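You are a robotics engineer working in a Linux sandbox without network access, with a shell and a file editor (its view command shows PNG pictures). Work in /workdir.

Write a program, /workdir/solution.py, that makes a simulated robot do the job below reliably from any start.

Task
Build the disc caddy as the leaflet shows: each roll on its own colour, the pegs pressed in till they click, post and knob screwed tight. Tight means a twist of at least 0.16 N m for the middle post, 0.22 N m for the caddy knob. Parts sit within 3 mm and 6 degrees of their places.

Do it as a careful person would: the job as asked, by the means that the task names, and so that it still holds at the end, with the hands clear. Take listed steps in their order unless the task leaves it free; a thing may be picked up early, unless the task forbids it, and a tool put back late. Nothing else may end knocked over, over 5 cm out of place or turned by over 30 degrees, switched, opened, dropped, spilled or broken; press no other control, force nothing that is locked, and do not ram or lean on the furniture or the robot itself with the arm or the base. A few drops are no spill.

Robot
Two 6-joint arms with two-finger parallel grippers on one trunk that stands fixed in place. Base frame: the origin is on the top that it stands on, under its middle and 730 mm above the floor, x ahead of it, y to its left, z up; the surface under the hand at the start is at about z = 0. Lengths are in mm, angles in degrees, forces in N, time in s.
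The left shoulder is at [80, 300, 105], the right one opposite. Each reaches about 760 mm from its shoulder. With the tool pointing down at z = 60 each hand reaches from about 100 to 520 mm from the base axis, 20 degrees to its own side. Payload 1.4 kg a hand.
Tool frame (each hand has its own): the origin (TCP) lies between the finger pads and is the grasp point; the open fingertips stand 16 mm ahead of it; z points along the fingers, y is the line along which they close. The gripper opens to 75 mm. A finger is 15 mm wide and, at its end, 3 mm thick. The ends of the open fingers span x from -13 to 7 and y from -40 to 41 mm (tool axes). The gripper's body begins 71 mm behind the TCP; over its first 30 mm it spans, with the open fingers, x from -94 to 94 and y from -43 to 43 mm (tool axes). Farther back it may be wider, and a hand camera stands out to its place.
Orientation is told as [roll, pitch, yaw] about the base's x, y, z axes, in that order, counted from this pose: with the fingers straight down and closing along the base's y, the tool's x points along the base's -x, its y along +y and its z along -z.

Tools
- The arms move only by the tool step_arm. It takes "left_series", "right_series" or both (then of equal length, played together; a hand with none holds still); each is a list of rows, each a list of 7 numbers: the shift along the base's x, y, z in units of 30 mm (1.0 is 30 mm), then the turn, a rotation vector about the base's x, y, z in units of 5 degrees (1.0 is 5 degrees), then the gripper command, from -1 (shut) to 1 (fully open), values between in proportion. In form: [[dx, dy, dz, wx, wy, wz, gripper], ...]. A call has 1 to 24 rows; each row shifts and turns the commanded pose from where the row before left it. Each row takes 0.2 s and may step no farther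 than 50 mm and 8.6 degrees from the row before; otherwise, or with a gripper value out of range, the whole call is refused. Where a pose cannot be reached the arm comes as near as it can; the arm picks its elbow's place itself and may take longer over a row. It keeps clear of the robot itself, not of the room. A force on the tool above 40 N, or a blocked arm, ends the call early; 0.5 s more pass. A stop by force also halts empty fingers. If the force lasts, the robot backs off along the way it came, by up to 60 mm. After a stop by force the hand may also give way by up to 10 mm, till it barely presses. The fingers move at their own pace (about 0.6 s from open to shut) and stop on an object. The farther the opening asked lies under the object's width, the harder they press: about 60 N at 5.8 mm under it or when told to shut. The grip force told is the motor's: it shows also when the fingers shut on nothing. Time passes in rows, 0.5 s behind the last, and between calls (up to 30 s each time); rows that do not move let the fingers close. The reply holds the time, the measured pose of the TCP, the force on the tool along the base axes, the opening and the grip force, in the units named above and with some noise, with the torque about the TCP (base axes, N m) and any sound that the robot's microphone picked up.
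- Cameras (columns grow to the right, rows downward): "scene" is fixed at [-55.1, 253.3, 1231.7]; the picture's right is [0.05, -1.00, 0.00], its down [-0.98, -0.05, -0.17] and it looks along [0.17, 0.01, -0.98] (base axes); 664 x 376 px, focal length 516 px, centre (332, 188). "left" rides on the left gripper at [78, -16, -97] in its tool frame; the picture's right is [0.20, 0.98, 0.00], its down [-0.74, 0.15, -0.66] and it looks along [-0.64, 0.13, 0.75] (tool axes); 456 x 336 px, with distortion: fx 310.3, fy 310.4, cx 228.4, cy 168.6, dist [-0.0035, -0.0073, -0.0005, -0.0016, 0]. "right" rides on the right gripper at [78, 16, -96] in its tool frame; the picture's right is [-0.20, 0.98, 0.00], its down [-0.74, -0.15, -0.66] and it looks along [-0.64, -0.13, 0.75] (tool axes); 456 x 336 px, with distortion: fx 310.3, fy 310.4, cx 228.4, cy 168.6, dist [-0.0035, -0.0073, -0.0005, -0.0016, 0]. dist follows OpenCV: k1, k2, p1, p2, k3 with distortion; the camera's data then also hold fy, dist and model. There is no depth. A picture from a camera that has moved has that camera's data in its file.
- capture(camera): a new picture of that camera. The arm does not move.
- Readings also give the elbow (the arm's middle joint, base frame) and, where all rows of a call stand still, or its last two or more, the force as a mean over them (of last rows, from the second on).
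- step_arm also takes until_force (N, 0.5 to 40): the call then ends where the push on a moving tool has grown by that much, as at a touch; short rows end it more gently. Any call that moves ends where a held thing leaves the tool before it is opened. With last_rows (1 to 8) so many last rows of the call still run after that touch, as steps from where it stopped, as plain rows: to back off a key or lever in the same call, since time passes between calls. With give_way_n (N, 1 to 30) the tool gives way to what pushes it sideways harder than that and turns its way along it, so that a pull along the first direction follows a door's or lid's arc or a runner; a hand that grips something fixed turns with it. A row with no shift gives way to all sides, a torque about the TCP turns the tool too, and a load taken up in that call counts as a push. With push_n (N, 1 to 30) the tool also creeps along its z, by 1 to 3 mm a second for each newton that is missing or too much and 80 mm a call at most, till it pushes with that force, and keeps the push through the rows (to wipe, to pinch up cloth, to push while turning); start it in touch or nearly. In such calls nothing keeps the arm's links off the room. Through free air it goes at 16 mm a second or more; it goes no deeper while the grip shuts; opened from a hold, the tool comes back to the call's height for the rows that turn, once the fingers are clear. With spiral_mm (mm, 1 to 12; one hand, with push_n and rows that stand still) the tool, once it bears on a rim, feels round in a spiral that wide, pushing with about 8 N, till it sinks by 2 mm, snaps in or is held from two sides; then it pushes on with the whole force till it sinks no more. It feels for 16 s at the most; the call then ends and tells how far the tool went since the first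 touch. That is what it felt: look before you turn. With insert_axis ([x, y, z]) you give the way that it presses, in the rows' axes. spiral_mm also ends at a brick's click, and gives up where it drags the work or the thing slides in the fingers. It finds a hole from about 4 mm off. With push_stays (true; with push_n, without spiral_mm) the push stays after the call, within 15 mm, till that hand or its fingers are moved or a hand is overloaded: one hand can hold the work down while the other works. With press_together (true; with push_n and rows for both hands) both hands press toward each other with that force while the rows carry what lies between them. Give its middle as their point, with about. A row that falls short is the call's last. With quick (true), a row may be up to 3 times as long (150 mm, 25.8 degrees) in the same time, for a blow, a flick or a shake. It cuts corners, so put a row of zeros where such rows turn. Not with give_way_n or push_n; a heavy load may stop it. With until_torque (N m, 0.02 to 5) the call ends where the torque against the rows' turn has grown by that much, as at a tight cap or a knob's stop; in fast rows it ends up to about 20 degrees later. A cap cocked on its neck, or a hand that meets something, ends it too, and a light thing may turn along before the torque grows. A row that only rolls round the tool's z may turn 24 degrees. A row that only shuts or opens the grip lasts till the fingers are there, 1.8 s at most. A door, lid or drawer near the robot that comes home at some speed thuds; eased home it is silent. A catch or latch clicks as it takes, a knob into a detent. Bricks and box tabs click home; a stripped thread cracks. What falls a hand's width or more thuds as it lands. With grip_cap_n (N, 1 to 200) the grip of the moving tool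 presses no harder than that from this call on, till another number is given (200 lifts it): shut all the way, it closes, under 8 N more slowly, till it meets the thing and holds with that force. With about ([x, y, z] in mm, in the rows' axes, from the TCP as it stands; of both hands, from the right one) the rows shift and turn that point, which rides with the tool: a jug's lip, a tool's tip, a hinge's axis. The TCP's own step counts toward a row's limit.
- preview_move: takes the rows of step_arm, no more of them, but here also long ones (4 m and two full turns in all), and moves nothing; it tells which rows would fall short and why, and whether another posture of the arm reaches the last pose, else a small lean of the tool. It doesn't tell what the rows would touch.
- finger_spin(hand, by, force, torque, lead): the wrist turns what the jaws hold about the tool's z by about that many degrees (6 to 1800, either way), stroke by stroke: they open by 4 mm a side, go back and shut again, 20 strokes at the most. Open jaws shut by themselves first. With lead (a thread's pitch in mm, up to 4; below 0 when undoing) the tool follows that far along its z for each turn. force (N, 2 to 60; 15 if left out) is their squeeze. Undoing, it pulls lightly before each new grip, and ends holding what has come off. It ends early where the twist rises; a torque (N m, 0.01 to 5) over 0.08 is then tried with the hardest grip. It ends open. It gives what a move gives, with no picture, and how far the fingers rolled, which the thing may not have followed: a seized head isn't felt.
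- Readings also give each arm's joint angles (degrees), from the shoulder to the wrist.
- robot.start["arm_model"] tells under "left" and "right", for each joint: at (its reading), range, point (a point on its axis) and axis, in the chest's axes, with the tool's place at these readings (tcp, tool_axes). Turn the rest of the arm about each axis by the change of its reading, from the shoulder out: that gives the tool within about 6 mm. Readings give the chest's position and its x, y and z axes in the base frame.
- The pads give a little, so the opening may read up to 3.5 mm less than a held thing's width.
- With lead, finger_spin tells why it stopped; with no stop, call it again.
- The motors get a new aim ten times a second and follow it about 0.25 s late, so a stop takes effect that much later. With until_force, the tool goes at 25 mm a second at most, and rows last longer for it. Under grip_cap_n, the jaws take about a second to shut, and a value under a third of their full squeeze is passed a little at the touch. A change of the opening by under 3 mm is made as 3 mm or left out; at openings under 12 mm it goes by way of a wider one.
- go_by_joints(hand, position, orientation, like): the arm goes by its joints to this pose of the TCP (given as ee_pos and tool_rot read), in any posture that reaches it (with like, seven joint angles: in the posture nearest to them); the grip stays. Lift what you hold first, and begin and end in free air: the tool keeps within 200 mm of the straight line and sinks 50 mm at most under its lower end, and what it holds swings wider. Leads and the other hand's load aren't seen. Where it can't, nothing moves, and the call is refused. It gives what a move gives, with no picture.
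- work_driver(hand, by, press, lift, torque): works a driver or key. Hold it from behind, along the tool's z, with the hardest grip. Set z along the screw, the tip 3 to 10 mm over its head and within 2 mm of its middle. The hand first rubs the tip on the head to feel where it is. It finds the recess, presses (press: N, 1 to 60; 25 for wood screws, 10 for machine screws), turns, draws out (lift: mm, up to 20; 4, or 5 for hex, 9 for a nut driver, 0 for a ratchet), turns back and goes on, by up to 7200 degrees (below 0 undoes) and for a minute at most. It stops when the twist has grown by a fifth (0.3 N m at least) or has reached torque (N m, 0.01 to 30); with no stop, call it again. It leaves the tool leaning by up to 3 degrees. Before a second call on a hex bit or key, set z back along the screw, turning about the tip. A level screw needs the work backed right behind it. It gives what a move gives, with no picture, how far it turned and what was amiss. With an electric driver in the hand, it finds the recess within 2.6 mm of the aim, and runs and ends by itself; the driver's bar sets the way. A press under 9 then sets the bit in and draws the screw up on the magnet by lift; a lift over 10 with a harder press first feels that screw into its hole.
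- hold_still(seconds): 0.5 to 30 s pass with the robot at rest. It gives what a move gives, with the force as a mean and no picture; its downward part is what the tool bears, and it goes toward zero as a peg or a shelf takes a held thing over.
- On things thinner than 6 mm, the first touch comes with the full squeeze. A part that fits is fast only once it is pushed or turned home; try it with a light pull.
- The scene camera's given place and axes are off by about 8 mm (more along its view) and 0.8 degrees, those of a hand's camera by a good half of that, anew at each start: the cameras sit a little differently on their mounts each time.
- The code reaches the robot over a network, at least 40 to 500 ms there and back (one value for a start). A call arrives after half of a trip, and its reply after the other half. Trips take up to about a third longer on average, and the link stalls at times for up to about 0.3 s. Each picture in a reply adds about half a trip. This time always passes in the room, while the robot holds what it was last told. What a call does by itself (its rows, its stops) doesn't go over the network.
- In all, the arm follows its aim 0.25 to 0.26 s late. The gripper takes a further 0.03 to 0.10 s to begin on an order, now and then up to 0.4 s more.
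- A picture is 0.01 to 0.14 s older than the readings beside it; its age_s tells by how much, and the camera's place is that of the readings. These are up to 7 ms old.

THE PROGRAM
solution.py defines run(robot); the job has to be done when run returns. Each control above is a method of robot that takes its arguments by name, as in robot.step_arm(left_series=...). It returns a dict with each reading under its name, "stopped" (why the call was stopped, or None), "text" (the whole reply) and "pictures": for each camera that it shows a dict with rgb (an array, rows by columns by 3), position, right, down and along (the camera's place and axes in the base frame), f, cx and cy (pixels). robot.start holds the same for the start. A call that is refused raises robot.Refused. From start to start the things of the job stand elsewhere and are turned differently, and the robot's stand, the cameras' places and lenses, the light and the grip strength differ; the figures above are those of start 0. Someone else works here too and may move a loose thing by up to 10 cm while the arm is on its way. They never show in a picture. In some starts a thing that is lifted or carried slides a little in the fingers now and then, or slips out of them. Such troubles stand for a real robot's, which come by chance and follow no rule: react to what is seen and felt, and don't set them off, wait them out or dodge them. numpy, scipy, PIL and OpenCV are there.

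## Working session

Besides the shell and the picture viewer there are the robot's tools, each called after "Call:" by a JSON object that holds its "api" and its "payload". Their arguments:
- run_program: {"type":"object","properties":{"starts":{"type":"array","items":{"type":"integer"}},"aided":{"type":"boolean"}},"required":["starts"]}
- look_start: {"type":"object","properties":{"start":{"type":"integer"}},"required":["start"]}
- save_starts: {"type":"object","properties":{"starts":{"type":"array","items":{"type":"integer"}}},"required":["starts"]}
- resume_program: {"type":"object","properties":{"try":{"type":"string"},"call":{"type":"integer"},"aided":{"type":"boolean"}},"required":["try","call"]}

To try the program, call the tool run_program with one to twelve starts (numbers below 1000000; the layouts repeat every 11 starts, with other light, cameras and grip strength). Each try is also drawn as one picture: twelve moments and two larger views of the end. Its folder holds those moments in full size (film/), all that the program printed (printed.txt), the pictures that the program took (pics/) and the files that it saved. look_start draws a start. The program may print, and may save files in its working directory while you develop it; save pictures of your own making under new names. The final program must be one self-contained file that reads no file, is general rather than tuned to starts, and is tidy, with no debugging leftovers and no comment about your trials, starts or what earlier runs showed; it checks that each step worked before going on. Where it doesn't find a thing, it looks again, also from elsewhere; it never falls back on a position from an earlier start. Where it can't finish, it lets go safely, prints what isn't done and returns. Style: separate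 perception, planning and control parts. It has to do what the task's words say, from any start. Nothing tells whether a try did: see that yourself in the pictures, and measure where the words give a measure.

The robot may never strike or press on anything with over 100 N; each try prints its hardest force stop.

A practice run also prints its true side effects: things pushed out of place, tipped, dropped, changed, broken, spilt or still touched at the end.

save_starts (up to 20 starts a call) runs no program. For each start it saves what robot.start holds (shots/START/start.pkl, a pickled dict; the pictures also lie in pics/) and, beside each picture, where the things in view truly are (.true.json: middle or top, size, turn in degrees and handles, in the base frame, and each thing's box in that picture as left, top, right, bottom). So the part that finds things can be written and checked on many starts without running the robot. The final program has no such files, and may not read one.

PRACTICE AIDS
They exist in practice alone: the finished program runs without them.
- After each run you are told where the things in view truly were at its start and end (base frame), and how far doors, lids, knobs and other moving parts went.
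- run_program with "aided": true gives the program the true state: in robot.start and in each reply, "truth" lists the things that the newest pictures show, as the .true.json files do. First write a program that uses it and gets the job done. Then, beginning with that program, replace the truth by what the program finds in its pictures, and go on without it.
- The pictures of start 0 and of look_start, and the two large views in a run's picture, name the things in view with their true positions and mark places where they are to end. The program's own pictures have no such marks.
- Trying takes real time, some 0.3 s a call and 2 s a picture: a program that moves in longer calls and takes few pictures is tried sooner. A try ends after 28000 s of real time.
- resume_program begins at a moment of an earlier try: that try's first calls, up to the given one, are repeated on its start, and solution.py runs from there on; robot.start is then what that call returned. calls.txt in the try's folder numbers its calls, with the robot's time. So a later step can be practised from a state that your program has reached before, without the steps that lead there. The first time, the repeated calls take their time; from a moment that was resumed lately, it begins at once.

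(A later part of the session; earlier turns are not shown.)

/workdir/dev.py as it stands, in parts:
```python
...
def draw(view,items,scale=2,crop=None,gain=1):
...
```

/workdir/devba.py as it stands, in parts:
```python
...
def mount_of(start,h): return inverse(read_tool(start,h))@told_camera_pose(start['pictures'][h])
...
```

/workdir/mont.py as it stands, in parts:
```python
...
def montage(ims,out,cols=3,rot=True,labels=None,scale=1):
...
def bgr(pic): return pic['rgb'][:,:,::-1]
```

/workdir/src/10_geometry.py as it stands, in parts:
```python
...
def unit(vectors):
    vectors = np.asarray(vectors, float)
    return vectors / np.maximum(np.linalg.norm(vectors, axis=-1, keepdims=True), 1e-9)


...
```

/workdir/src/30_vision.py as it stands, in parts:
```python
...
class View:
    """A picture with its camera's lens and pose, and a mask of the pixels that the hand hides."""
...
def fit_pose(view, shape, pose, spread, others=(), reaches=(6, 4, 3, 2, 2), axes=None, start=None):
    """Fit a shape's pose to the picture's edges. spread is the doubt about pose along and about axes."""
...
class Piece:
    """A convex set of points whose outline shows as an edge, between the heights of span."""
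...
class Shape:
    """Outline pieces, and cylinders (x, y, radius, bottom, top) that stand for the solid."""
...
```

```bash
cd /workdir && cat src/30_vision.py && cat dev.py devba.py m1.py mont.py explib.py
```

```text
# ======================================================================================
# Perception: pictures, and fitting the outlines of known shapes to them
# ======================================================================================

def sample(image, pixels):
    """Bilinear look-up of an image at an array of (column, row) pairs."""
    flat = np.asarray(pixels, np.float32).reshape(-1, 2)
    count = len(flat)
    grid = np.pad(flat, ((0, -count % 512 + 512 * (count == 0)), (0, 0))).reshape(-1, 512, 2)
    values = cv2.remap(image, grid, None, cv2.INTER_LINEAR, borderMode=cv2.BORDER_REPLICATE)
    return values.reshape(-1, *image.shape[2:])[:count].reshape(np.shape(pixels)[:-1] + image.shape[2:])


def told_camera_pose(picture):
    u, _, vt = np.linalg.svd(np.array([picture["right"], picture["down"], picture["along"]]).T)
    return pose_of(picture["position"], u @ vt)


class View:
    """A picture with its camera's lens and pose, and a mask of the pixels that the hand hides."""

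    def __init__(self, picture, pose=None):
        self.rgb = np.asarray(picture["rgb"], np.float32)
        self.pose = told_camera_pose(picture) if pose is None else pose
        self.focal = np.array([picture["f"], picture.get("fy", picture["f"])], float)
        self.centre = np.array([picture["cx"], picture["cy"]], float)
        self.distortion = np.asarray(picture.get("dist", np.zeros(5)), float)
        self.hidden = np.zeros(self.rgb.shape[:2], np.uint8)
        self.tool = None

    @property
    def eye(self):
        return self.pose[:3, 3]

    def local(self, points):
        return (points - self.eye) @ self.pose[:3, :3]

    def project(self, points):
        local = self.local(points)
        depth = np.maximum(local[..., 2], 1.0)
        x, y = np.clip(local[..., 0] / depth, -20, 20), np.clip(local[..., 1] / depth, -20, 20)
        k1, k2, p1, p2, k3 = self.distortion
        r2 = np.minimum(x * x + y * y, 1.5)
        k = 1 + r2 * (k1 + r2 * (k2 + r2 * k3))
        bent = np.stack([x * k + 2 * p1 * x * y + p2 * (r2 + 2 * x * x),
                         y * k + 2 * p2 * x * y + p1 * (r2 + 2 * y * y)], -1)
        return bent * self.focal + self.centre

    def shows(self, pixels, border=3):
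        """Which pixels lie in the picture and are not hidden by the hand."""
        rows, columns = self.hidden.shape
        u, v = pixels[..., 0], pixels[..., 1]
        inside = (u >= border) & (u < columns - border) & (v >= border) & (v < rows - border)
        free = self.hidden[np.clip(v, 0, rows - 1).astype(int), np.clip(u, 0, columns - 1).astype(int)] == 0
        return inside & free

    def pixel_rates(self, points, normals):
        """By how many pixels each point moves along its normal for a millimetre along each axis."""
        local = self.local(points)
        scaled = normals * self.focal / local[:, 2:]
        along = -(scaled * local[:, :2]).sum(1) / local[:, 2]
        return np.c_[scaled, along] @ self.pose[:3, :3].T


def outline(view, shape, pose, others=(), spacing=3.0):
    """The visible points of a shape's outlines: place, pixel, outward normal, expected contrast."""
    found = []
    for index, piece in enumerate(shape.pieces):
        world = carry(pose, piece.points)
        ahead = view.local(world)[:, 2] > 8
        if ahead.sum() < 3:
            continue
        own, pixels = piece.points[ahead], view.project(world[ahead])
        ring = cv2.convexHull(pixels.astype(np.float32), returnPoints=False).ravel()
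        ring = np.r_[ring, ring[0]]
        edges = np.diff(pixels[ring], axis=0)
        run = np.r_[0, np.cumsum(np.linalg.norm(edges, axis=1) + 1e-9)]
        count = int(np.clip(run[-1] / spacing, 8, 400))
        stops = (np.arange(count) + 0.5) * run[-1] / count
        k = np.searchsorted(run, stops) - 1
        share = ((stops - run[k]) / (run[k + 1] - run[k]))[:, None]
        points = own[ring[k]] * (1 - share) + own[ring[k + 1]] * share
        keep = (points[:, 2] >= piece.span[0]) & (points[:, 2] <= piece.span[1])
        normals = unit(edges[k][:, ::-1] * [1, -1])
        found.append(np.c_[points, normals, np.tile(piece.contrast, (count, 1)), np.full(count, index)][keep])
    table = np.vstack(found) if found else np.zeros((0, 9))
    points = carry(pose, table[:, :3])
    pixels = view.project(points)
    keep = view.shows(pixels)
    keep[keep] = ~shape.blocks(pose, points[keep], view.eye, -0.4)
    for other in others:
        keep[keep] = ~other.shape.blocks(other.pose, points[keep], view.eye, 1.5)
    return Outline(points[keep], pixels[keep], table[keep, 3:5], table[keep, 5:8], table[keep, 8].astype(int))


@dataclass
class Outline:
    points: np.ndarray
    pixels: np.ndarray
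    normals: np.ndarray
    contrast: np.ndarray
    piece: np.ndarray


def edge_strength(steps, contrast):
    """The size of colour steps along the expected contrast, or in any colour where none is expected."""
    contrast = contrast.reshape(len(contrast), *[1] * (steps.ndim - 2), 3)
    return np.where(contrast.any(-1), (steps * contrast).sum(-1), np.linalg.norm(steps, axis=-1))


def nearest_edges(view, line, reach):
    """For each outline point, the distance in pixels to the picture's edge, and that edge's strength."""
    offsets = np.arange(-reach - 1.5, reach + 1.51, 0.5)
    across = line.pixels[:, None] + line.normals[:, None] * offsets[:, None]
    along = (line.normals[:, ::-1] * [1, -1])[:, None]
    profile = sum(sample(view.rgb, across + k * along) for k in (-1.5, -0.5, 0.5, 1.5)) / 4
    steps = (profile[:, 4:] - profile[:, :-4] + profile[:, 3:-1] - profile[:, 1:-3]) / 2
    strength, offsets = edge_strength(steps, line.contrast), offsets[2:-2]
    before, middle, after = strength[:, :-2], strength[:, 1:-1], strength[:, 2:]
    peaks = np.where((middle >= before) & (middle >= after) & (middle > 0), middle, 0)
    best = np.argmax(peaks * np.exp(-0.7 * (offsets[1:-1] / reach) ** 2), axis=1)
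    pick = np.arange(len(best)), best
    bend = np.minimum(before[pick] - 2 * middle[pick] + after[pick], -1e-6)
    return offsets[1:-1][best] + 0.25 * (before[pick] - after[pick]) / bend, peaks[pick]


@dataclass
class Fit:
    """A fitted pose, what the picture alone tells about it, and how much of the outline agrees."""
    pose: np.ndarray
    information: np.ndarray
    support: float
    count: int


def fit_pose(view, shape, pose, spread, others=(), reaches=(6, 4, 3, 2, 2), axes=None, start=None):
    """Fit a shape's pose to the picture's edges. spread is the doubt about pose along and about axes."""
    basis = np.kron(np.eye(2), np.eye(3) if axes is None else axes)
    prior = basis @ np.diag(np.asarray(spread, float) ** -2.0) @ basis.T
    fit = Fit(pose if start is None else start, np.zeros((6, 6)), 0.0, 0)
    for reach in reaches:
        line = outline(view, shape, fit.pose, others)
        if len(line.points) < 8:
            return Fit(pose, np.zeros((6, 6)), 0.0, 0)
        gap, strength = nearest_edges(view, line, reach)
        rates = view.pixel_rates(line.points, line.normals)
        rates = np.c_[rates, np.radians(np.cross(line.points - fit.pose[:3, 3], rates))]
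        trust = EDGE_TRUST * np.clip((strength - FAINT_EDGE / 2) / (3 * FAINT_EDGE), 0, 1)
        drift, step = difference(fit.pose, pose), np.zeros(6)
        for tolerance in (reach / 2, reach / 3, reach / 4, reach / 4):
            weight = trust / (1 + ((gap - rates @ step) / tolerance) ** 2)
            information = rates.T @ (rates * weight[:, None])
            step = np.linalg.solve(information + prior, rates.T @ (weight * gap) - prior @ drift)
        agrees = (abs(gap - rates @ step) < 1.0) & (strength > FAINT_EDGE)
        fit = Fit(nudged(fit.pose, step), information, float(agrees.mean()), int(agrees.sum()))
    return fit


EDGE_TRUST = 1.0
FAINT_EDGE = 4.0


@dataclass
class Piece:
    """A convex set of points whose outline shows as an edge, between the heights of span."""
    points: np.ndarray
    contrast: tuple = (0.0, 0.0, 0.0)
    span: tuple = (-np.inf, np.inf)


def turned_piece(profile, centre=(0, 0), **keywords):
    """A body of revolution from (radius, height) pairs."""
    count = int(12 * math.sqrt(max(radius for radius, _ in profile)))
    angles = np.arange(count) * 2 * np.pi / count
    rings = [np.c_[centre[0] + r * np.cos(angles), centre[1] + r * np.sin(angles), np.full(count, z)]
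             for r, z in profile]
    return Piece(np.vstack(rings), **keywords)


@dataclass
class Shape:
    """Outline pieces, and cylinders (x, y, radius, bottom, top) that stand for the solid."""
    pieces: list
    cylinders: list = field(default_factory=list)

    def blocks(self, pose, points, eye, grow):
        """Which points this shape hides from the eye."""
        back = inverse(pose)
        start = carry(back, points)
        ray = carry(back, eye) - start
        rise = np.where(abs(ray[:, 2]) < 1e-6, 1e-6, ray[:, 2])
        flat = np.maximum((ray[:, :2] ** 2).sum(1), 1e-9)
        hidden = np.zeros(len(points), bool)
        for x, y, radius, bottom, top in self.cylinders:
            ends = (np.array([[bottom + 0.3], [top + min(grow, 0.5)]]) - start[:, 2]) / rise
            first, last = np.maximum(ends.min(0), 0), np.minimum(ends.max(0), 1)
            offset = start[:, :2] - [x, y]
            nearest = np.clip(-(offset * ray[:, :2]).sum(1) / flat, first, last)
            distance = np.linalg.norm(offset + nearest[:, None] * ray[:, :2], axis=1)
            hidden |= (last > first) & (distance < radius + grow)
        return hidden


import glob, pickle, sys, json
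for f in sorted(glob.glob('/workdir/src/*.py')): exec(compile(open(f).read(),f,'exec'))
from mont import montage, bgr
np.set_printoptions(precision=2,suppress=True,linewidth=170)
def draw(view,items,scale=2,crop=None,gain=1):
    im=cv2.resize(np.clip(view.rgb[:,:,::-1]*gain,0,255).astype(np.uint8),None,fx=scale,fy=scale,interpolation=cv2.INTER_CUBIC)
    for k,it in enumerate(items):
        px=it if isinstance(it,np.ndarray) else outline(view,it[0],it[1],spacing=max(1.5,6/scale)).pixels
        for u in px: cv2.circle(im,tuple(np.round((u+.5)*scale-.5).astype(int)),0 if scale<3 else 1,[(0,0,255),(0,255,0),(255,255,0),(255,0,255)][k%4],-1)
    if crop is not None:
        c,w,h=crop; c=(np.array(c)*scale).astype(int); im=cv2.copyMakeBorder(im,h,h,w,w,0)[max(c[1]+h//2,0):,max(c[0]+w//2,0):][:h,:w]
    return im
exec(open('/workdir/dev.py').read())
CH={h:Chain(h) for h in('left','right')}
def read_tool(r,h): return pose_of(r[h+'_ee_pos'],Rotation.from_euler('xyz',r[h+'_tool_rot'],degrees=True).as_matrix()@TOOL_DOWN)
def mount_of(start,h): return inverse(read_tool(start,h))@told_camera_pose(start['pictures'][h])
def hulldist(view,piece,pose,px):
    p=view.project(carry(pose,piece.points)); ring=cv2.convexHull(p.astype(np.float32),returnPoints=False).ravel()
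    a=p[ring]; e=np.roll(a,-1,0)-a; ok=np.linalg.norm(e,axis=1)>.02; a=a[ok]; n=unit(e[ok][:,::-1]*[1,-1])
    return (px@n.T-(a*n).sum(1)).max(1)
def measure(view,shape,pose,reach,others=()):
    l=outline(view,shape,pose,others,spacing=2.5); g,s=nearest_edges(view,l,reach); ok=s>6
    px=l.pixels+l.normals*g[:,None]
    return [(k,px[ok&(l.piece==k)]) for k in np.unique(l.piece[ok])]
def resid(view,shape,pose,m): return np.concatenate([hulldist(view,shape.pieces[k],pose,px) for k,px in m]) if m else np.zeros(0)
def true_tool(h,q,th):
    ch=CH[h]; return ch.forward(q+th[:6]+np.r_[0,th[6:10],0]*(ch.weight_torques(q)-[0,0,0,0,0,0]))
def true_cam(h,q,th,mount): return true_tool(h,q,th)@nudged(mount,th[10:16])
def solve(views,build,D,sig,reaches,nuis=(.3,.3,.3,.1,.1,.1),verbose=True,w0=.15):
    """build(D,i)->(campose,focal scale,[(shape,pose)]); D dict, sig dict of prior sigmas"""
    D=dict(D); D0=dict(D); names=list(sig); n=len(names); N=[np.zeros(6) for v in views]; f0=[v.focal.copy() for v in views]
    def setup(i,DD,dn):
        cp,fs,items=build(DD,i); views[i].pose=nudged(cp,dn); views[i].focal=f0[i]*fs; return items
    for reach in reaches:
        H=np.zeros((n+6*len(views),)*2); b=np.zeros(len(H)); allr=[]
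        for i,v in enumerate(views):
            items=setup(i,D,N[i]); M=[measure(v,s,p,reach) for s,p in items]
            def f(DD,dn): 
                it=setup(i,DD,dn); return np.concatenate([resid(v,s,p,m) for (s,p),m in zip(it,M)])
            r=f(D,N[i]); allr.append(r)
            J=np.array([(f(dict(D,**{k:D[k]+.02}),N[i])-r)/.02 for k in names]+[(f(D,N[i]+e*.02)-r)/.02 for e in np.eye(6)]).T
            w=w0/.09/(1+(r/(reach/4))**2); ix=np.r_[:n,n+6*i:n+6*i+6]
            H[np.ix_(ix,ix)]+=J.T@(J*w[:,None]); b[ix]-=J.T@(w*r)
        pr=np.r_[[sig[k] for k in names],np.tile(nuis,len(views))]**-2.; cur=np.r_[[D[k]-D0[k] for k in names],np.ravel(N)]
        x=np.linalg.solve(H+np.diag(pr),b-pr*cur); sd=np.sqrt(np.diag(np.linalg.inv(H+np.diag(pr))))
        for k,d in zip(names,x): D[k]+=d
        N=[a+d for a,d in zip(N,x[n:].reshape(-1,6))]
    for i in range(len(views)): setup(i,D,N[i])
    if verbose: print(' '.join(f'{k}={D[k]:.2f}({s:.2f})' for k,s in zip(names,sd)),'| med',np.median(abs(np.concatenate(allr))).round(3),'nuis',np.std(N,0))
    return D
exec(open('/workdir/devba.py').read())
import functools
st=pickle.load(open('shots/8/start.pkl','rb')); mount=mount_of(st,'left')
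L=pickle.load(open('runs/004_start8/log.pkl','rb'))
S=[l for l in L if l['kind']=='shot' and l['tag']=='base'][:37]
a=np.array([s['pic']['rgb'] for s in S]).astype(np.float32)
fm=(np.percentile(a[...,0]-a[...,2],75,axis=0)<8)&(np.percentile(a.mean(3),75,axis=0)<90)
fm=cv2.dilate(cv2.morphologyEx(fm.astype(np.uint8),cv2.MORPH_OPEN,np.ones((3,3))),np.ones((9,9)))
S=S[::2]+S[31:37:2]
views=[View(s['pic']) for s in S]
for v in views: v.hidden=fm
Q=[CH['left'].inverse(v.pose@inverse(mount)) for v in views]
COL=np.array([[80,140,95],[80,120,180],[190,130,135],[190,195,205],[190,170,60]],float)
@functools.lru_cache(200)
def base(R,bev,zb,rp,ro,zr,rs,da,zs,rh,rso,rst,zst):
    P=[turned_piece([(R,0)]+[(R-bev+bev*np.cos(a),zb-bev+bev*np.sin(a)) for a in np.linspace(0,np.pi/2,4)],contrast=unit([1,.8,.4]),span=(zb-6,99))]; C=[]
    for k in range(5):
        P.append(turned_piece([(ro,zb),(ro,zr)],polar(rp,72*k),contrast=unit([60,45,45]-COL[k])))
        for s in(-1,1):
            c=polar(rs,72*k+s*da); C.append((c[0],c[1],rso,zb,zs))
            P.append(turned_piece([(rh,zs)],c,contrast=unit([1,.8,.1])))
            P.append(turned_piece([(rso,zs)],c,contrast=unit([-.7,-.7,.5])))
    P.append(turned_piece([(rst,zb),(rst,zst)],contrast=unit([-.7,-.7,.5])))
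    return Shape(P,C)
dims=dict(R=105,bev=2.,zb=22.,rp=58.3,ro=28.4,zr=23.,rs=88.8,da=15.9,zs=30.2,rh=4.25,rso=7.2,rst=3.5,zst=36.)
th=[.55,-.36,.45,.92,2.37,.95,0,-.12,.98,.4,1.85,0,1.35+4.2,.13,.42,-1.2]
D=dict(dims,**{f't{i}':t for i,t in enumerate(th)},x=281,y=154.3,z=0,yaw=43.8,f=0,k=0)
def build(D,i):
    th=np.array([D[f't{j}'] for j in range(16)])
    return true_cam('left',Q[i],th,mount),1+D['f']/100,[(base(*[D[k] for k in dims]),pose_of([D['x'],D['y'],D['z']],rot_z(D['yaw'])))]
sig={**{f't{i}':s for i,s in enumerate([2]*6+[.3,.3,1,1]+[4]*3+[1]*3)},'x':10,'y':10,'yaw':3}
D=solve(views,build,D,sig,(6,5,4,3),nuis=(1,1,1,.3,.3,.3))
sig.update({k:3 for k in dims if k!='zb'}); sig['f']=3
D=solve(views,build,D,sig,(3,3,2.5,2,2,2,2))
pickle.dump(D,open('tmp/m1.pkl','wb'))
montage([draw(views[i],build(D,i)[2],3,((228,110),1100,620),1.3) for i in(15,20)],'tmp/a.png',cols=1)
import cv2, numpy as np, pickle, sys
def montage(ims,out,cols=3,rot=True,labels=None,scale=1):
    L=[]
    for i,im in enumerate(ims):
        im=np.ascontiguousarray(im)
        if rot: im=cv2.rotate(im,cv2.ROTATE_180)
        if scale!=1: im=cv2.resize(im,None,fx=scale,fy=scale,interpolation=cv2.INTER_CUBIC if scale>1 else cv2.INTER_AREA)
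        if labels is not None: cv2.putText(im,str(labels[i]),(4,16),0,.5,(0,255,255),1)
        L.append(im)
    h=max(i.shape[0] for i in L); w=max(i.shape[1] for i in L)
    L=[cv2.copyMakeBorder(i,0,h-i.shape[0],0,w-i.shape[1],0) for i in L]
    while len(L)%cols: L.append(np.zeros_like(L[0]))
    cv2.imwrite(out,np.vstack([np.hstack(L[i:i+cols]) for i in range(0,len(L),cols)]))
def bgr(pic): return pic['rgb'][:,:,::-1]
import numpy as np, cv2, pickle, time
from scipy.spatial.transform import Rotation as Rot
np.set_printoptions(precision=2,suppress=True,linewidth=170)
R0=np.diag([-1.,1.,-1.])
def Rx(a): c,s=np.cos(np.radians(a)),np.sin(np.radians(a)); return np.array([[1,0,0],[0,c,-s],[0,s,c]])
def Ry(a): c,s=np.cos(np.radians(a)),np.sin(np.radians(a)); return np.array([[c,0,s],[0,1,0],[-s,0,c]])
def Rz(a): c,s=np.cos(np.radians(a)),np.sin(np.radians(a)); return np.array([[c,-s,0],[s,c,0],[0,0,1]])
def rpy2R(rpy): return Rot.from_euler('xyz',rpy,degrees=True).as_matrix()@R0
def R2rpy(R): return Rot.from_matrix(R@R0.T).as_euler('xyz',degrees=True)
LIM=np.array([[-148,173],[-88,118],[2,175],[-88,88],[2,178],[-118,118]],float)
IDX=[0,1,3,4,5,6]
def side(h): return 1. if h=='left' else -1.
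def fk(h,q,full=False):
    s=side(h); o=[];ax=[]
    p=np.array([60.,300*s,105.]); o.append(p); ax.append(np.array([0,0,-s]))
    R=Rz(-s*q[0]); p=p+R@[20,0,0]; o.append(p); ax.append(R[:,1])
    R=R@Ry(q[1]); p=p+R@[0,0,264]; o.append(p); ax.append(R[:,1])
    R=R@Ry(q[2]-90); p=p+R@[245,0,60]; o.append(p); ax.append(R[:,1])
    R=R@Ry(q[3]-90); p=p+R@[0,0,-74]; o.append(p); ax.append(s*R[:,0])
    R=R@Rx(s*(q[4]-90)); o.append(p); ax.append(s*R[:,2])
    R=R@Rz(s*q[5]); p=p+R@[-44.05,0,-166.3]
    return (p,R@R0,np.array(o),np.array(ax)) if full else (p,R@R0)
def jac(h,q):
    p,R,o,ax=fk(h,q,True)
    return np.vstack([np.cross(ax,p-o).T,ax.T])
def ik(h,p,R):
    s=side(h); w=np.array(p,float)-R@[44.05,0,166.3]-[60.,300*s,105.]
    a=np.degrees(np.arctan2(w[1],w[0]))
    b,c,d=Rot.from_matrix(Rz(-a)@R@R0.T).as_euler('YXZ',degrees=True)
    u=Rz(-a)@w+Ry(b)@[0,0,74]-[20,0,0]
    L=np.hypot(u[0],u[2]); f=np.hypot(245,60)
    ce=(L*L-264**2-f*f)/(2*264*f)
    if abs(ce)>1: return None
    e=np.arccos(ce)
    q2=np.degrees(np.arctan2(u[0],u[2])-np.arctan2(f*np.sin(e),264+f*np.cos(e)))
    q3=np.degrees(e+np.arctan2(60,245))
    return np.array([-s*a,q2,q3,b+180-q2-q3,90+s*c,s*d])
def margin(h,p,R):
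    q=ik(h,p,R)
    return -99 if q is None else min((q-LIM[:,0]).min(),(LIM[:,1]-q).min())
CAM={'left':(np.array([78,-16,-97.]),np.array([[.2,.98,0],[-.74,.15,-.66],[-.64,.13,.75]]).T),
     'right':(np.array([78,16,-96.]),np.array([[-.2,.98,0],[-.74,-.15,-.66],[-.64,-.13,.75]]).T)}
LOG=[]
class Arm:
    def __init__(s,robot,hand):
        s.r=robot; s.h=hand; s.last=robot.start
        s.p=np.array(robot.start[hand+'_ee_pos'],float); s.R=rpy2R(robot.start[hand+'_tool_rot']); s.g=1.0
    def pos(s): return np.array(s.last[s.h+'_ee_pos'])
    def rot(s): return rpy2R(s.last[s.h+'_tool_rot'])
    def q(s): return np.array(s.last[s.h+'_joint angles'])[IDX]
    def F(s): return np.array(s.last[s.h+'_ft_force'])
    def T(s): return np.array(s.last[s.h+'_wrist_torque'])
    def tau(s): return jac(s.h,s.q()).T@np.r_[s.F()/1000,s.T()]
    def note(s,r,tag=''):
        s.last=r
        LOG.append(dict(kind='move',hand=s.h,tag=tag,cp=s.p.copy(),cR=s.R.copy(),r={k:v for k,v in r.items() if k!='pictures'}))
        ex=[l for l in r['text'].split('\n') if not l.startswith(('left_','right_','chest','time','left joints','right joints'))]
        if ex or r['stopped']: print('  !',r['stopped'],ex)
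        return r
    def step(s,rows,**kw):
        rows=[[float(x) for x in r] for r in rows]
        for r in rows:
            s.p=s.p+30*np.array(r[:3]); s.R=Rot.from_rotvec(5*np.array(r[3:6]),degrees=True).as_matrix()@s.R
        return s.note(s.r.step_arm(**{s.h+'_series':rows},**kw))
    def go(s,p,R=None,g=None,v=40,still=0,joint=False,**kw):
        if R is None: R=s.R
        elif np.ndim(R)==1: R=rpy2R(R)
        if g is not None: s.g=g
        p=np.array(p,float)
        assert margin(s.h,p,R)>0,(p,R2rpy(R),ik(s.h,p,R))
        if joint:
            q0=ik(s.h,s.p,s.R); q1=ik(s.h,p,R)
            n=1
            while True:
                P=[fk(s.h,q0+(q1-q0)*t) for t in np.linspace(0,1,n+1)]
                rows=[list((b[0]-a[0])/30)+list(Rot.from_matrix(b[1]@a[1].T).as_rotvec(degrees=True)/5)+[s.g] for a,b in zip(P,P[1:])]
                A=np.array(rows)
                if np.linalg.norm(A[:,:3],axis=1).max()*30<v and np.linalg.norm(A[:,3:6],axis=1).max()*5<8: break
                n+=1
        else:
            d=p-s.p; w=Rot.from_matrix(R@s.R.T).as_rotvec(degrees=True)
            n=max(1,int(np.ceil(max(np.linalg.norm(d)/v,np.linalg.norm(w)/8))))
            rows=[list(d/n/30)+list(w/n/5)+[s.g]]*n
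        rows=rows+[[0]*6+[s.g]]*still
        for i in range(0,len(rows),24): r=s.step(rows[i:i+24],**kw)
        return r
    def shot(s,tag='',cam=None):
        r=s.r.capture(camera=cam or s.h); pic=r['pictures'][cam or s.h]
        LOG.append(dict(kind='shot',hand=s.h,cam=cam or s.h,tag=tag,cp=s.p.copy(),cR=s.R.copy(),pic=pic,truth=r.get('truth'),r={k:v for k,v in s.last.items() if k!='pictures'}))
        return pic
    def show(s,tag=''):
        qc=ik(s.h,s.p,s.R)
        print(tag,'pos',s.pos(),'err',s.pos()-s.p,'dq',s.q()-qc,'F',s.F(),'T',s.T(),'op',s.last[s.h+'_opening'],s.last[s.h+'_finger_force'])
def save(): pickle.dump(LOG,open('log.pkl','wb'))
def view_pose(h,target,dist,az,el,roll=0,aim=(0,-0.25)):
    """tool pose whose camera sees target from dist, looking along azimuth az, el below horizon"""
    cp,cR=CAM[h]
    u,_,vt=np.linalg.svd(cR); cR=u@vt
    ray=cR@np.array([aim[0],aim[1],1.]); ray/=np.linalg.norm(ray)
    e0=np.degrees(np.arcsin(ray[2])); a0=np.degrees(np.arctan2(ray[1],-ray[0]))
    R=Rz(az)@Ry(el-e0)@Rz(-a0)@R0
    d=R@ray
    R=Rot.from_rotvec(d*roll,degrees=True).as_matrix()@R
    return np.array(target)-d*dist-R@cp,R
```

View /workdir/start0/pics/000_scene.png

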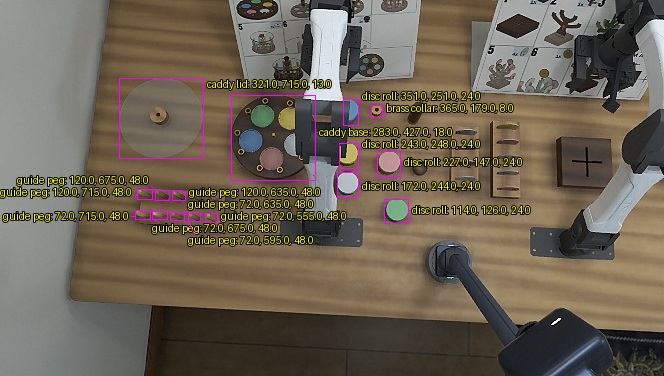

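```bash
cd /workdir && cat e2.py && python -c "
import pickle
from mont import *
L=pickle.load(open('runs/005_start8/log.pkl','rb'))
S=[l for l in L if l['kind']=='shot']
print([(i,s['tag'],s['cam']) for i,s in enumerate(S)])
L4=pickle.load(open('runs/004_start8/log.pkl','rb'))
S4=[l for l in L4 if l['kind']=='shot']
print([(i,s['tag'],s['cam']) for i,s in enumerate(S4)][40:])
sel=[s for s in S if s['tag']=='post'][:3]+[S4[i] for i in (15,44,46,48,51,52)]
montage([bgr(s['pic']) for s in sel],'tmp/a.png',cols=3)
"; python -c "
import json
print(json.dumps(json.load(open('/workdir/shots/8/pics/000_scene.true.json')))[:2500])" ; ls shots/8 shots/8/pics
```

```text
def run(robot):
    a=Arm(robot,'left'); b=Arm(robot,'right')
    a.go([350,296,140],[0,-5,0]); 
    a.go([200,-20,130],[0,-5,-60],joint=True)
    a.go([230,-30,100],[0,0,-60],joint=True,still=2)
    for g in (1,.6,.2,-.2,-.6,-1,1):
        a.go(a.p,g=g,still=4); a.shot('fing')
    for t,views in [([316,-195,75],[(250,35,-70),(200,35,-70),(250,40,-40),(250,25,-60)]),([261,-208,20],[(230,40,-75),(200,50,-75)])]:
        for dist,el,az in views:
            p,R=view_pose('left',t,dist,az,el,aim=(0,-.15))
            if margin('left',p,R)<2: print('skip',dist,el,az); continue
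            print(p)
            a.go(p,R,joint=True,still=2); a.shot('post')
    a.go([230,-30,130],[0,0,-60],joint=True,still=2)
    a.go([283,153,110],[0,0,-30],joint=True,g=-1)
    # press on the blue/white pocket floor
    a.go([325,190,60],[0,0,-30],still=2); a.show('above'); a.shot('press')
    a.go([325,190,25],until_force=4); a.show('touch'); a.p=a.pos(); a.shot('press')
    for i in range(9):
        r=a.go(a.p-[0,0,2.5],still=3); a.show('press'); a.shot('press')
        if r['stopped']: break
    a.go(a.p+[0,0,50],still=2); a.show('up'); a.shot('press')
    a.go(a.p-[0,0,50],until_force=4); a.show('touch'); a.p=a.pos()
    for f in (10,20,30):
        a.step([[0]*6+[-1]]*8,push_n=f,push_stays=True); a.show(f'push{f}'); a.shot('push')
    a.go(a.p+[0,0,50],still=2); a.show('up')
    b.go([398,-296,135],[0,-10,0],joint=True)
    b.go([200,-330,135],[0,-5,40],joint=True)
    for g in (1,.6,.2,-.2,-.6,-1,1):
        b.go(b.p,g=g,still=4); b.shot('fing')
    save()
[(0, 'fing', 'left'), (1, 'fing', 'left'), (2, 'fing', 'left'), (3, 'fing', 'left'), (4, 'fing', 'left'), (5, 'fing', 'left'), (6, 'fing', 'left'), (7, 'post', 'left'), (8, 'post', 'left'), (9, 'post', 'left'), (10, 'post', 'left'), (11, 'press', 'left'), (12, 'press', 'left'), (13, 'press', 'left'), (14, 'press', 'left'), (15, 'press', 'left'), (16, 'press', 'left'), (17, 'press', 'left'), (18, 'press', 'left'), (19, 'press', 'left'), (20, 'press', 'left'), (21, 'press', 'left'), (22, 'press', 'left'), (23, 'push', 'left'), (24, 'push', 'left'), (25, 'push', 'left'), (26, 'fing', 'right'), (27, 'fing', 'right'), (28, 'fing', 'right'), (29, 'fing', 'right'), (30, 'fing', 'right'), (31, 'fing', 'right'), (32, 'fing', 'right')]
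[(40, 'base', 'left'), (41, 'base', 'left'), (42, 'base', 'left'), (43, 'base', 'left'), (44, 'pegs', 'left'), (45, 'pegs', 'left'), (46, 'pegs', 'left'), (47, 'pegs', 'left'), (48, 'lid', 'left'), (49, 'lid', 'left'), (50, 'lid', 'left'), (51, 'rolls', 'right'), (52, 'rolls', 'right'), (53, 'collar', 'right')]
{"time_s": 0.0, "things": [{"name": "caddy base", "centre": [283.0, 153.0, 18.0], "size": [212.0, 212.0, 36.0], "yaw": -83.0, "tilt": 0, "foot_top_z": [0.0, 36.0], "box": [333, 165, 423, 242]}, {"name": "disc roll", "centre": [295.0, -97.0, 24.0], "size": [50.0, 50.0, 48.0], "yaw": 89.0, "tilt": 0, "foot_top_z": [0.0, 48.0], "box": [445, 257, 474, 289]}, {"name": "disc roll", "centre": [106.0, 83.0, 24.0], "size": [50.0, 50.0, 48.0], "yaw": 96.0, "tilt": 0, "foot_top_z": [0.0, 48.0], "box": [325, 243, 349, 275]}, {"name": "disc roll", "centre": [264.0, -15.0, 24.0], "size": [50.0, 50.0, 48.0], "yaw": 115.0, "tilt": 0, "foot_top_z": [0.0, 48.0], "box": [409, 237, 436, 269]}, {"name": "disc roll", "centre": [159.0, -103.0, 24.0], "size": [50.0, 50.0, 48.0], "yaw": 69.0, "tilt": 0, "foot_top_z": [0.0, 48.0], "box": [400, 294, 429, 328]}, {"name": "disc roll", "centre": [368.0, -12.0, 24.0], "size": [50.0, 50.0, 48.0], "yaw": 88.0, "tilt": 0, "foot_top_z": [0.0, 48.0], "box": [442, 213, 469, 243]}, {"name": "caddy lid", "centre": [419.0, 441.0, 13.0], "size": [208.0, 208.0, 26.0], "yaw": 86.0, "tilt": 0, "foot_top_z": [0.0, 26.0], "handles": [[419.0, 441.0, 16.0]], "box": [312, 88, 386, 140]}, {"name": "brass collar", "centre": [385.0, -79.0, 8.0], "size": [26.0, 26.0, 16.0], "yaw": 109.0, "tilt": 0, "foot_top_z": [0.0, 16.0], "box": [474, 241, 488, 255]}, {"name": "guide peg", "centre": [146.0, 507.0, 48.0], "size": [12.0, 12.0, 81.0], "yaw": 112.0, "tilt": 0, "foot_top_z":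 [8.0, 89.0], "box": [246, 117, 254, 139]}, {"name": "guide peg", "centre": [161.0, 470.0, 48.0], "size": [12.0, 12.0, 81.0], "yaw": 112.0, "tilt": 0, "foot_top_z": [8.0, 89.0], "box": [258, 123, 266, 145]}, {"name": "guide peg", "centre": [207.0, 359.0, 48.0], "size": [12.0, 12.0, 81.0], "yaw": 112.0, "tilt": 0, "foot_top_z": [8.0, 89.0], "box": [299, 141, 305, 163]}, {"name": "guide peg", "centre": [190.0, 525.0, 48.0], "size": [12.0, 12.0, 81.0], "yaw": 112.0, "tilt": 0, "foot_top_z": [8.0, 89.0], "box": [257, 106, 264, 127]}, {"name": "guide peg", "centre": [205.0, 488.0, 48.0], "size": [12.0, 12.0, 81.0], "yaw": 112.0, "tilt": 0, "foot_top_z": [8.0, 89.0], "box": [270, 111, 275, 125]}, {"name": "guide peg", "centre": [251.0, 377.0, 48.0], "size": [12.0, 12.0, 81.0], "yaw": 112.0, "tilt": 0, "foot_top_z": [8.0, 89.0], "box": [310, 129, 315, 151]}, {"name": "middle post", "centre": [316.0, -195.0, 72.0], "size": [28.0, 28.0, 143.0], "yaw": 84.0, "tilt": 0, "foot_top_z": [0.0, 143.0], "bo
shots/8:
pics
start.pkl

shots/8/pics:
000_left.json
000_left.png
000_left.true.json
000_right.json
000_right.png
000_right.true.json
000_scene.json
000_scene.png
000_scene.true.json
```

View /workdir/tmp/a.png

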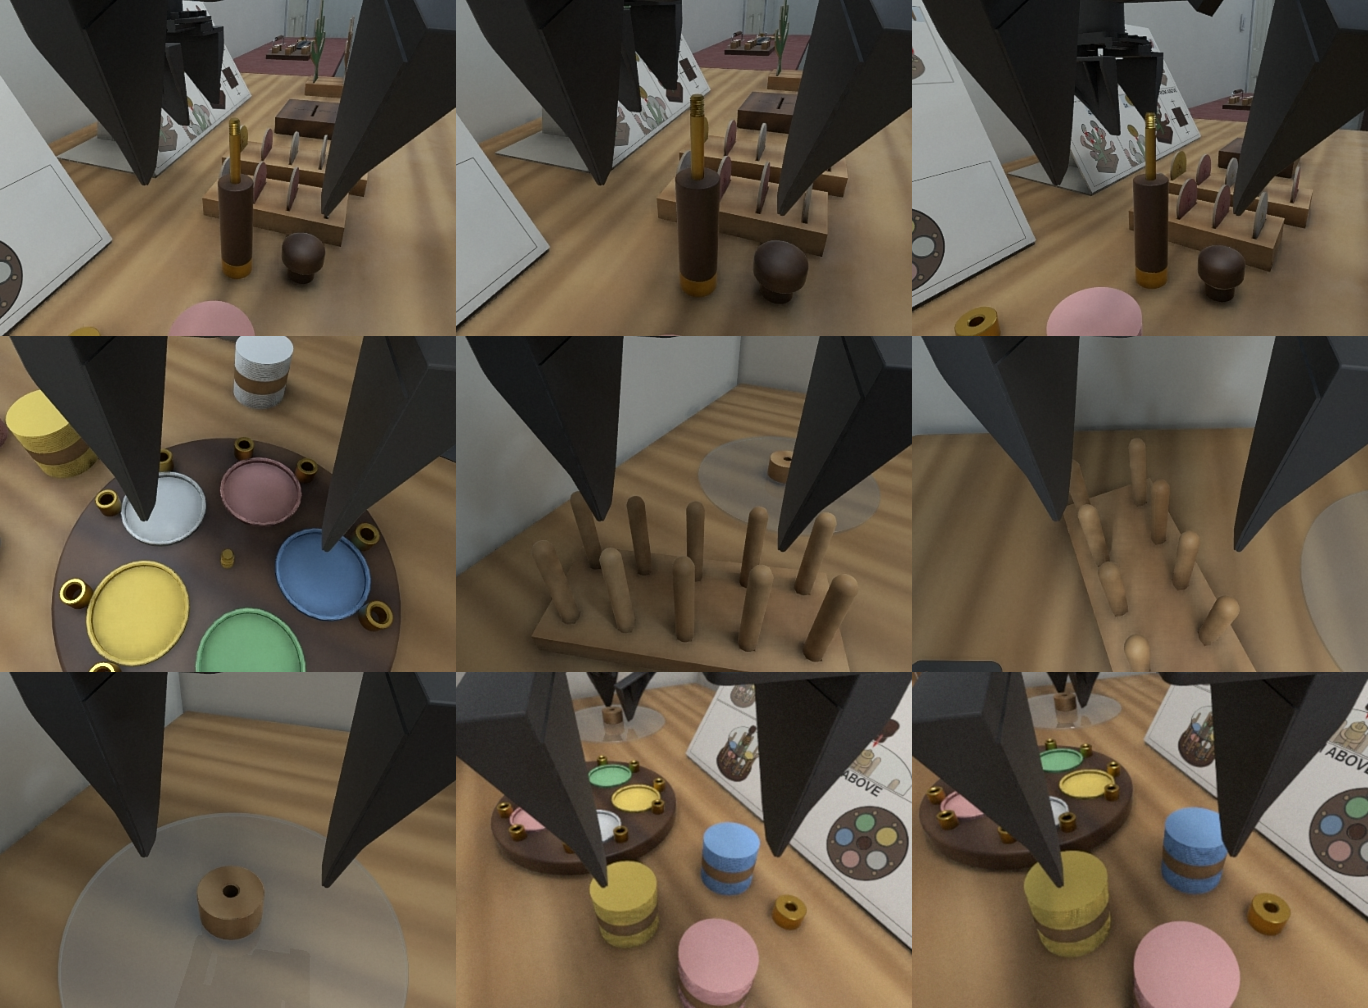

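```bash
cd /workdir && python -c "
import pickle,numpy as np
from mont import *
L=pickle.load(open('runs/005_start8/log.pkl','rb'))
S=[l for l in L if l['kind']=='shot']
g=lambda im:(255*(im/255.)**.6).astype(np.uint8)
montage([g(bgr(S[i]['pic']))[100:336,0:456] for i in (0,3,5,26)],'tmp/a.png',cols=2,scale=1.6)
"
```

```text
(no output)
```

View /workdir/tmp/a.png

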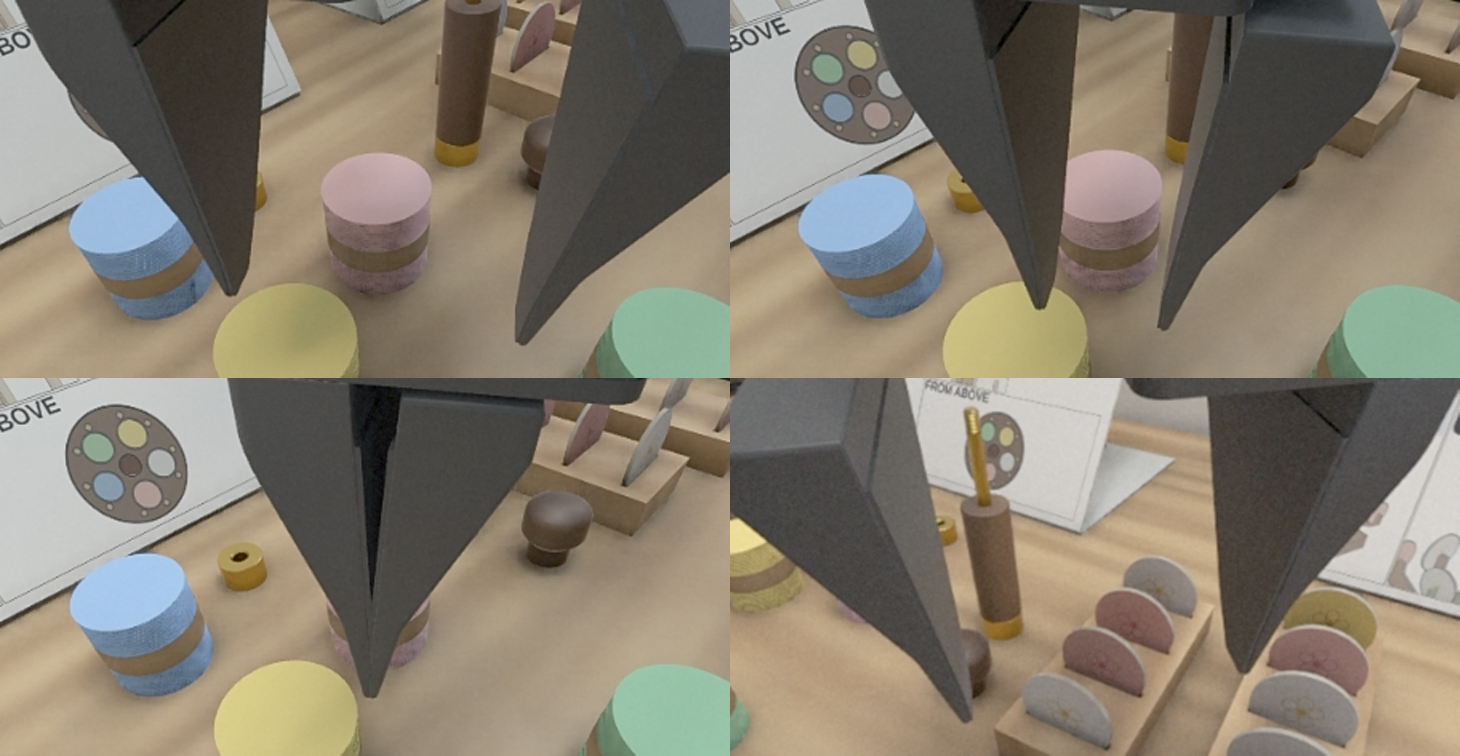

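```bash
cd /workdir && sed -i 's/np.tile(nuis,len(views))\]/np.ravel(np.broadcast_to(nuis,(len(views),6)))]/' devba.py && sed -i 's/^    return D$/    solve.N=np.array(N)\n    return D/' devba.py && cat > m2.py <<'E'
exec(open('/workdir/devba.py').read())
import functools
@functools.lru_cache(2000)
def fingers(w,z0,xh0,xl0,t0,g0,z1,xh1,xl1,t1,g1,xh2,xl2,t2,g2,z2=-40):
    P=[]
    for s in(-1,1):
        lv=[[[xh,s*(w/2+g),z],[xh,s*(w/2+t),z],[xl,s*(w/2+g),z],[xl,s*(w/2+g+1),z]] for z,xh,xl,t,g in((z0,xh0,xl0,t0,g0),(z1,xh1,xl1,t1,g1),(z2,xh2,xl2,t2,g2))]
        c=unit([1,.9,.7])
        P+=[Piece(np.array(lv[0]+lv[1]),c,(z1+1,99)),Piece(np.array(lv[1]+lv[2]),c,(z2+1,z1-1))]
    return Shape(P,[])
dims=dict(z0=16.,xh0=7.,xl0=-6.,t0=2.3,g0=0.,z1=-3.,xh1=7.,xl1=-24.,t1=7.,g1=.3,xh2=7.,xl2=-75.,t2=21.,g2=1.5)
views=[];info=[]
for s in range(20):
    st=pickle.load(open(f'shots/{s}/start.pkl','rb'))
    for h in('left','right'):
        v=View(st['pictures'][h]); m=mount_of(st,h)
        f=fit_pose(View(st['pictures'][h],m),fingers(75,*dims.values()),np.eye(4),[4,4,4,.3,.3,.3],reaches=(20,14,10,6,4,3))
        views.append(v); info.append((h,m,75,None,f.pose)); 
        print(s,h,m[:3,3],f.pose[:3,3],round(f.support,2))
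pickle.dump(info,open('tmp/finfo.pkl','wb'))
ims=[]
for i in(0,1,6,7,12,13):
    views[i].pose=info[i][1]; ims.append(draw(views[i],[(fingers(75,*dims.values()),info[i][4])],1,gain=1.3))
montage(ims,'tmp/a.png',cols=3)
E
python m2.py
```

```text
0 left [ 78.12 -15.24 -96.03] [ 2.76  5.5  -2.53] 0.47
0 right [ 78.62  15.94 -96.79] [-0.99 -5.3  -1.18] 0.41
1 left [ 79.04 -17.07 -95.78] [2.8  0.26 0.73] 0.48
1 right [ 77.32  15.94 -97.02] [-5.83  5.44 -4.17] 0.47
2 left [ 77.91 -17.03 -95.83] [  5.92  -4.55 -10.98] 0.51
2 right [ 78.41  17.17 -96.26] [-4.05  4.04  8.39] 0.5
3 left [ 77.41 -15.94 -96.05] [ 2.44 -1.82 -8.83] 0.47
3 right [ 78.8   16.57 -96.58] [-1.79 -1.48 -4.25] 0.53
4 left [ 77.44 -15.2  -96.24] [ 0.28 -2.17 -5.77] 0.39
4 right [ 79.21  16.24 -96.47] [-0.84 -3.36 -5.11] 0.47
5 left [ 78.65 -15.2  -96.22] [ 6.85  4.75 -9.21] 0.43
5 right [ 78.28  15.48 -96.87] [-6.27  0.09 -4.42] 0.54
6 left [ 78.41 -15.   -95.7 ] [-1.71 -2.19 -8.57] 0.45
6 right [ 78.62  15.61 -97.06] [ 1.46  4.99 -7.83] 0.53
7 left [ 77.51 -15.44 -96.04] [  0.29   0.93 -10.53] 0.36
7 right [ 78.62  15.74 -96.61] [-2.65  3.5  -3.84] 0.53
8 left [ 78.48 -17.37 -96.02] [-2.55 -3.47 -9.13] 0.38
8 right [ 77.84  17.11 -96.88] [-5.35 -3.86 -4.07] 0.5
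9 left [ 79.05 -15.33 -95.75] [-1.99  1.16 -4.91] 0.55
9 right [ 78.08  15.21 -96.67] [ 1.28  1.56 -8.02] 0.45
10 left [ 78.05 -17.64 -96.06] [-0.08 -5.81 -4.3 ] 0.26
10 right [ 77.9   17.04 -97.17] [-3.35  1.18 -6.13] 0.48
11 left [ 78.02 -17.44 -96.23] [-6.59 -2.48 -2.11] 0.47
11 right [ 77.94  16.74 -96.74] [ 2.6  -2.59 -2.38] 0.42
12 left [ 77.44 -16.8  -95.84] [  0.11  -3.92 -12.77] 0.51
12 right [ 78.22  16.51 -96.97] [-2.05 -0.93 -4.14] 0.43
13 left [ 77.11 -16.83 -95.94] [-8.51  1.87 -3.81] 0.56
13 right [ 78.52  17.47 -96.76] [ 6.   -1.22 -7.77] 0.43
14 left [ 79.07 -14.87 -95.95] [ 7.19  0.18 -5.12] 0.46
14 right [ 78.01  15.28 -96.91] [-4.12 -5.95  1.24] 0.43
15 left [ 78.54 -15.4  -95.93] [ 0.1   3.03 -7.42] 0.42
15 right [ 78.45  15.54 -96.82] [-6.9  -1.04 -4.24] 0.52
16 left [ 78.75 -17.1  -96.02] [-4.24  0.12 -2.03] 0.45
16 right [ 77.29  16.85 -96.87] [ 0.57  2.21 -9.06] 0.54
17 left [ 78.82 -17.1  -96.09] [-5.1  -7.53  5.09] 0.5
17 right [ 77.72  16.51 -96.88] [-1.6  -0.53 -8.95] 0.5
18 left [ 79.31 -16.43 -95.92] [-0.35  1.94 -1.52] 0.46
18 right [ 77.58  15.48 -97.21] [ 2.79 -1.25 -8.72] 0.48
19 left [ 78.38 -16.87 -95.93] [-5.26 -0.34 -9.67] 0.5
19 right [ 77.93  16.91 -96.57] [  8.6    1.59 -14.69] 0.48
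```

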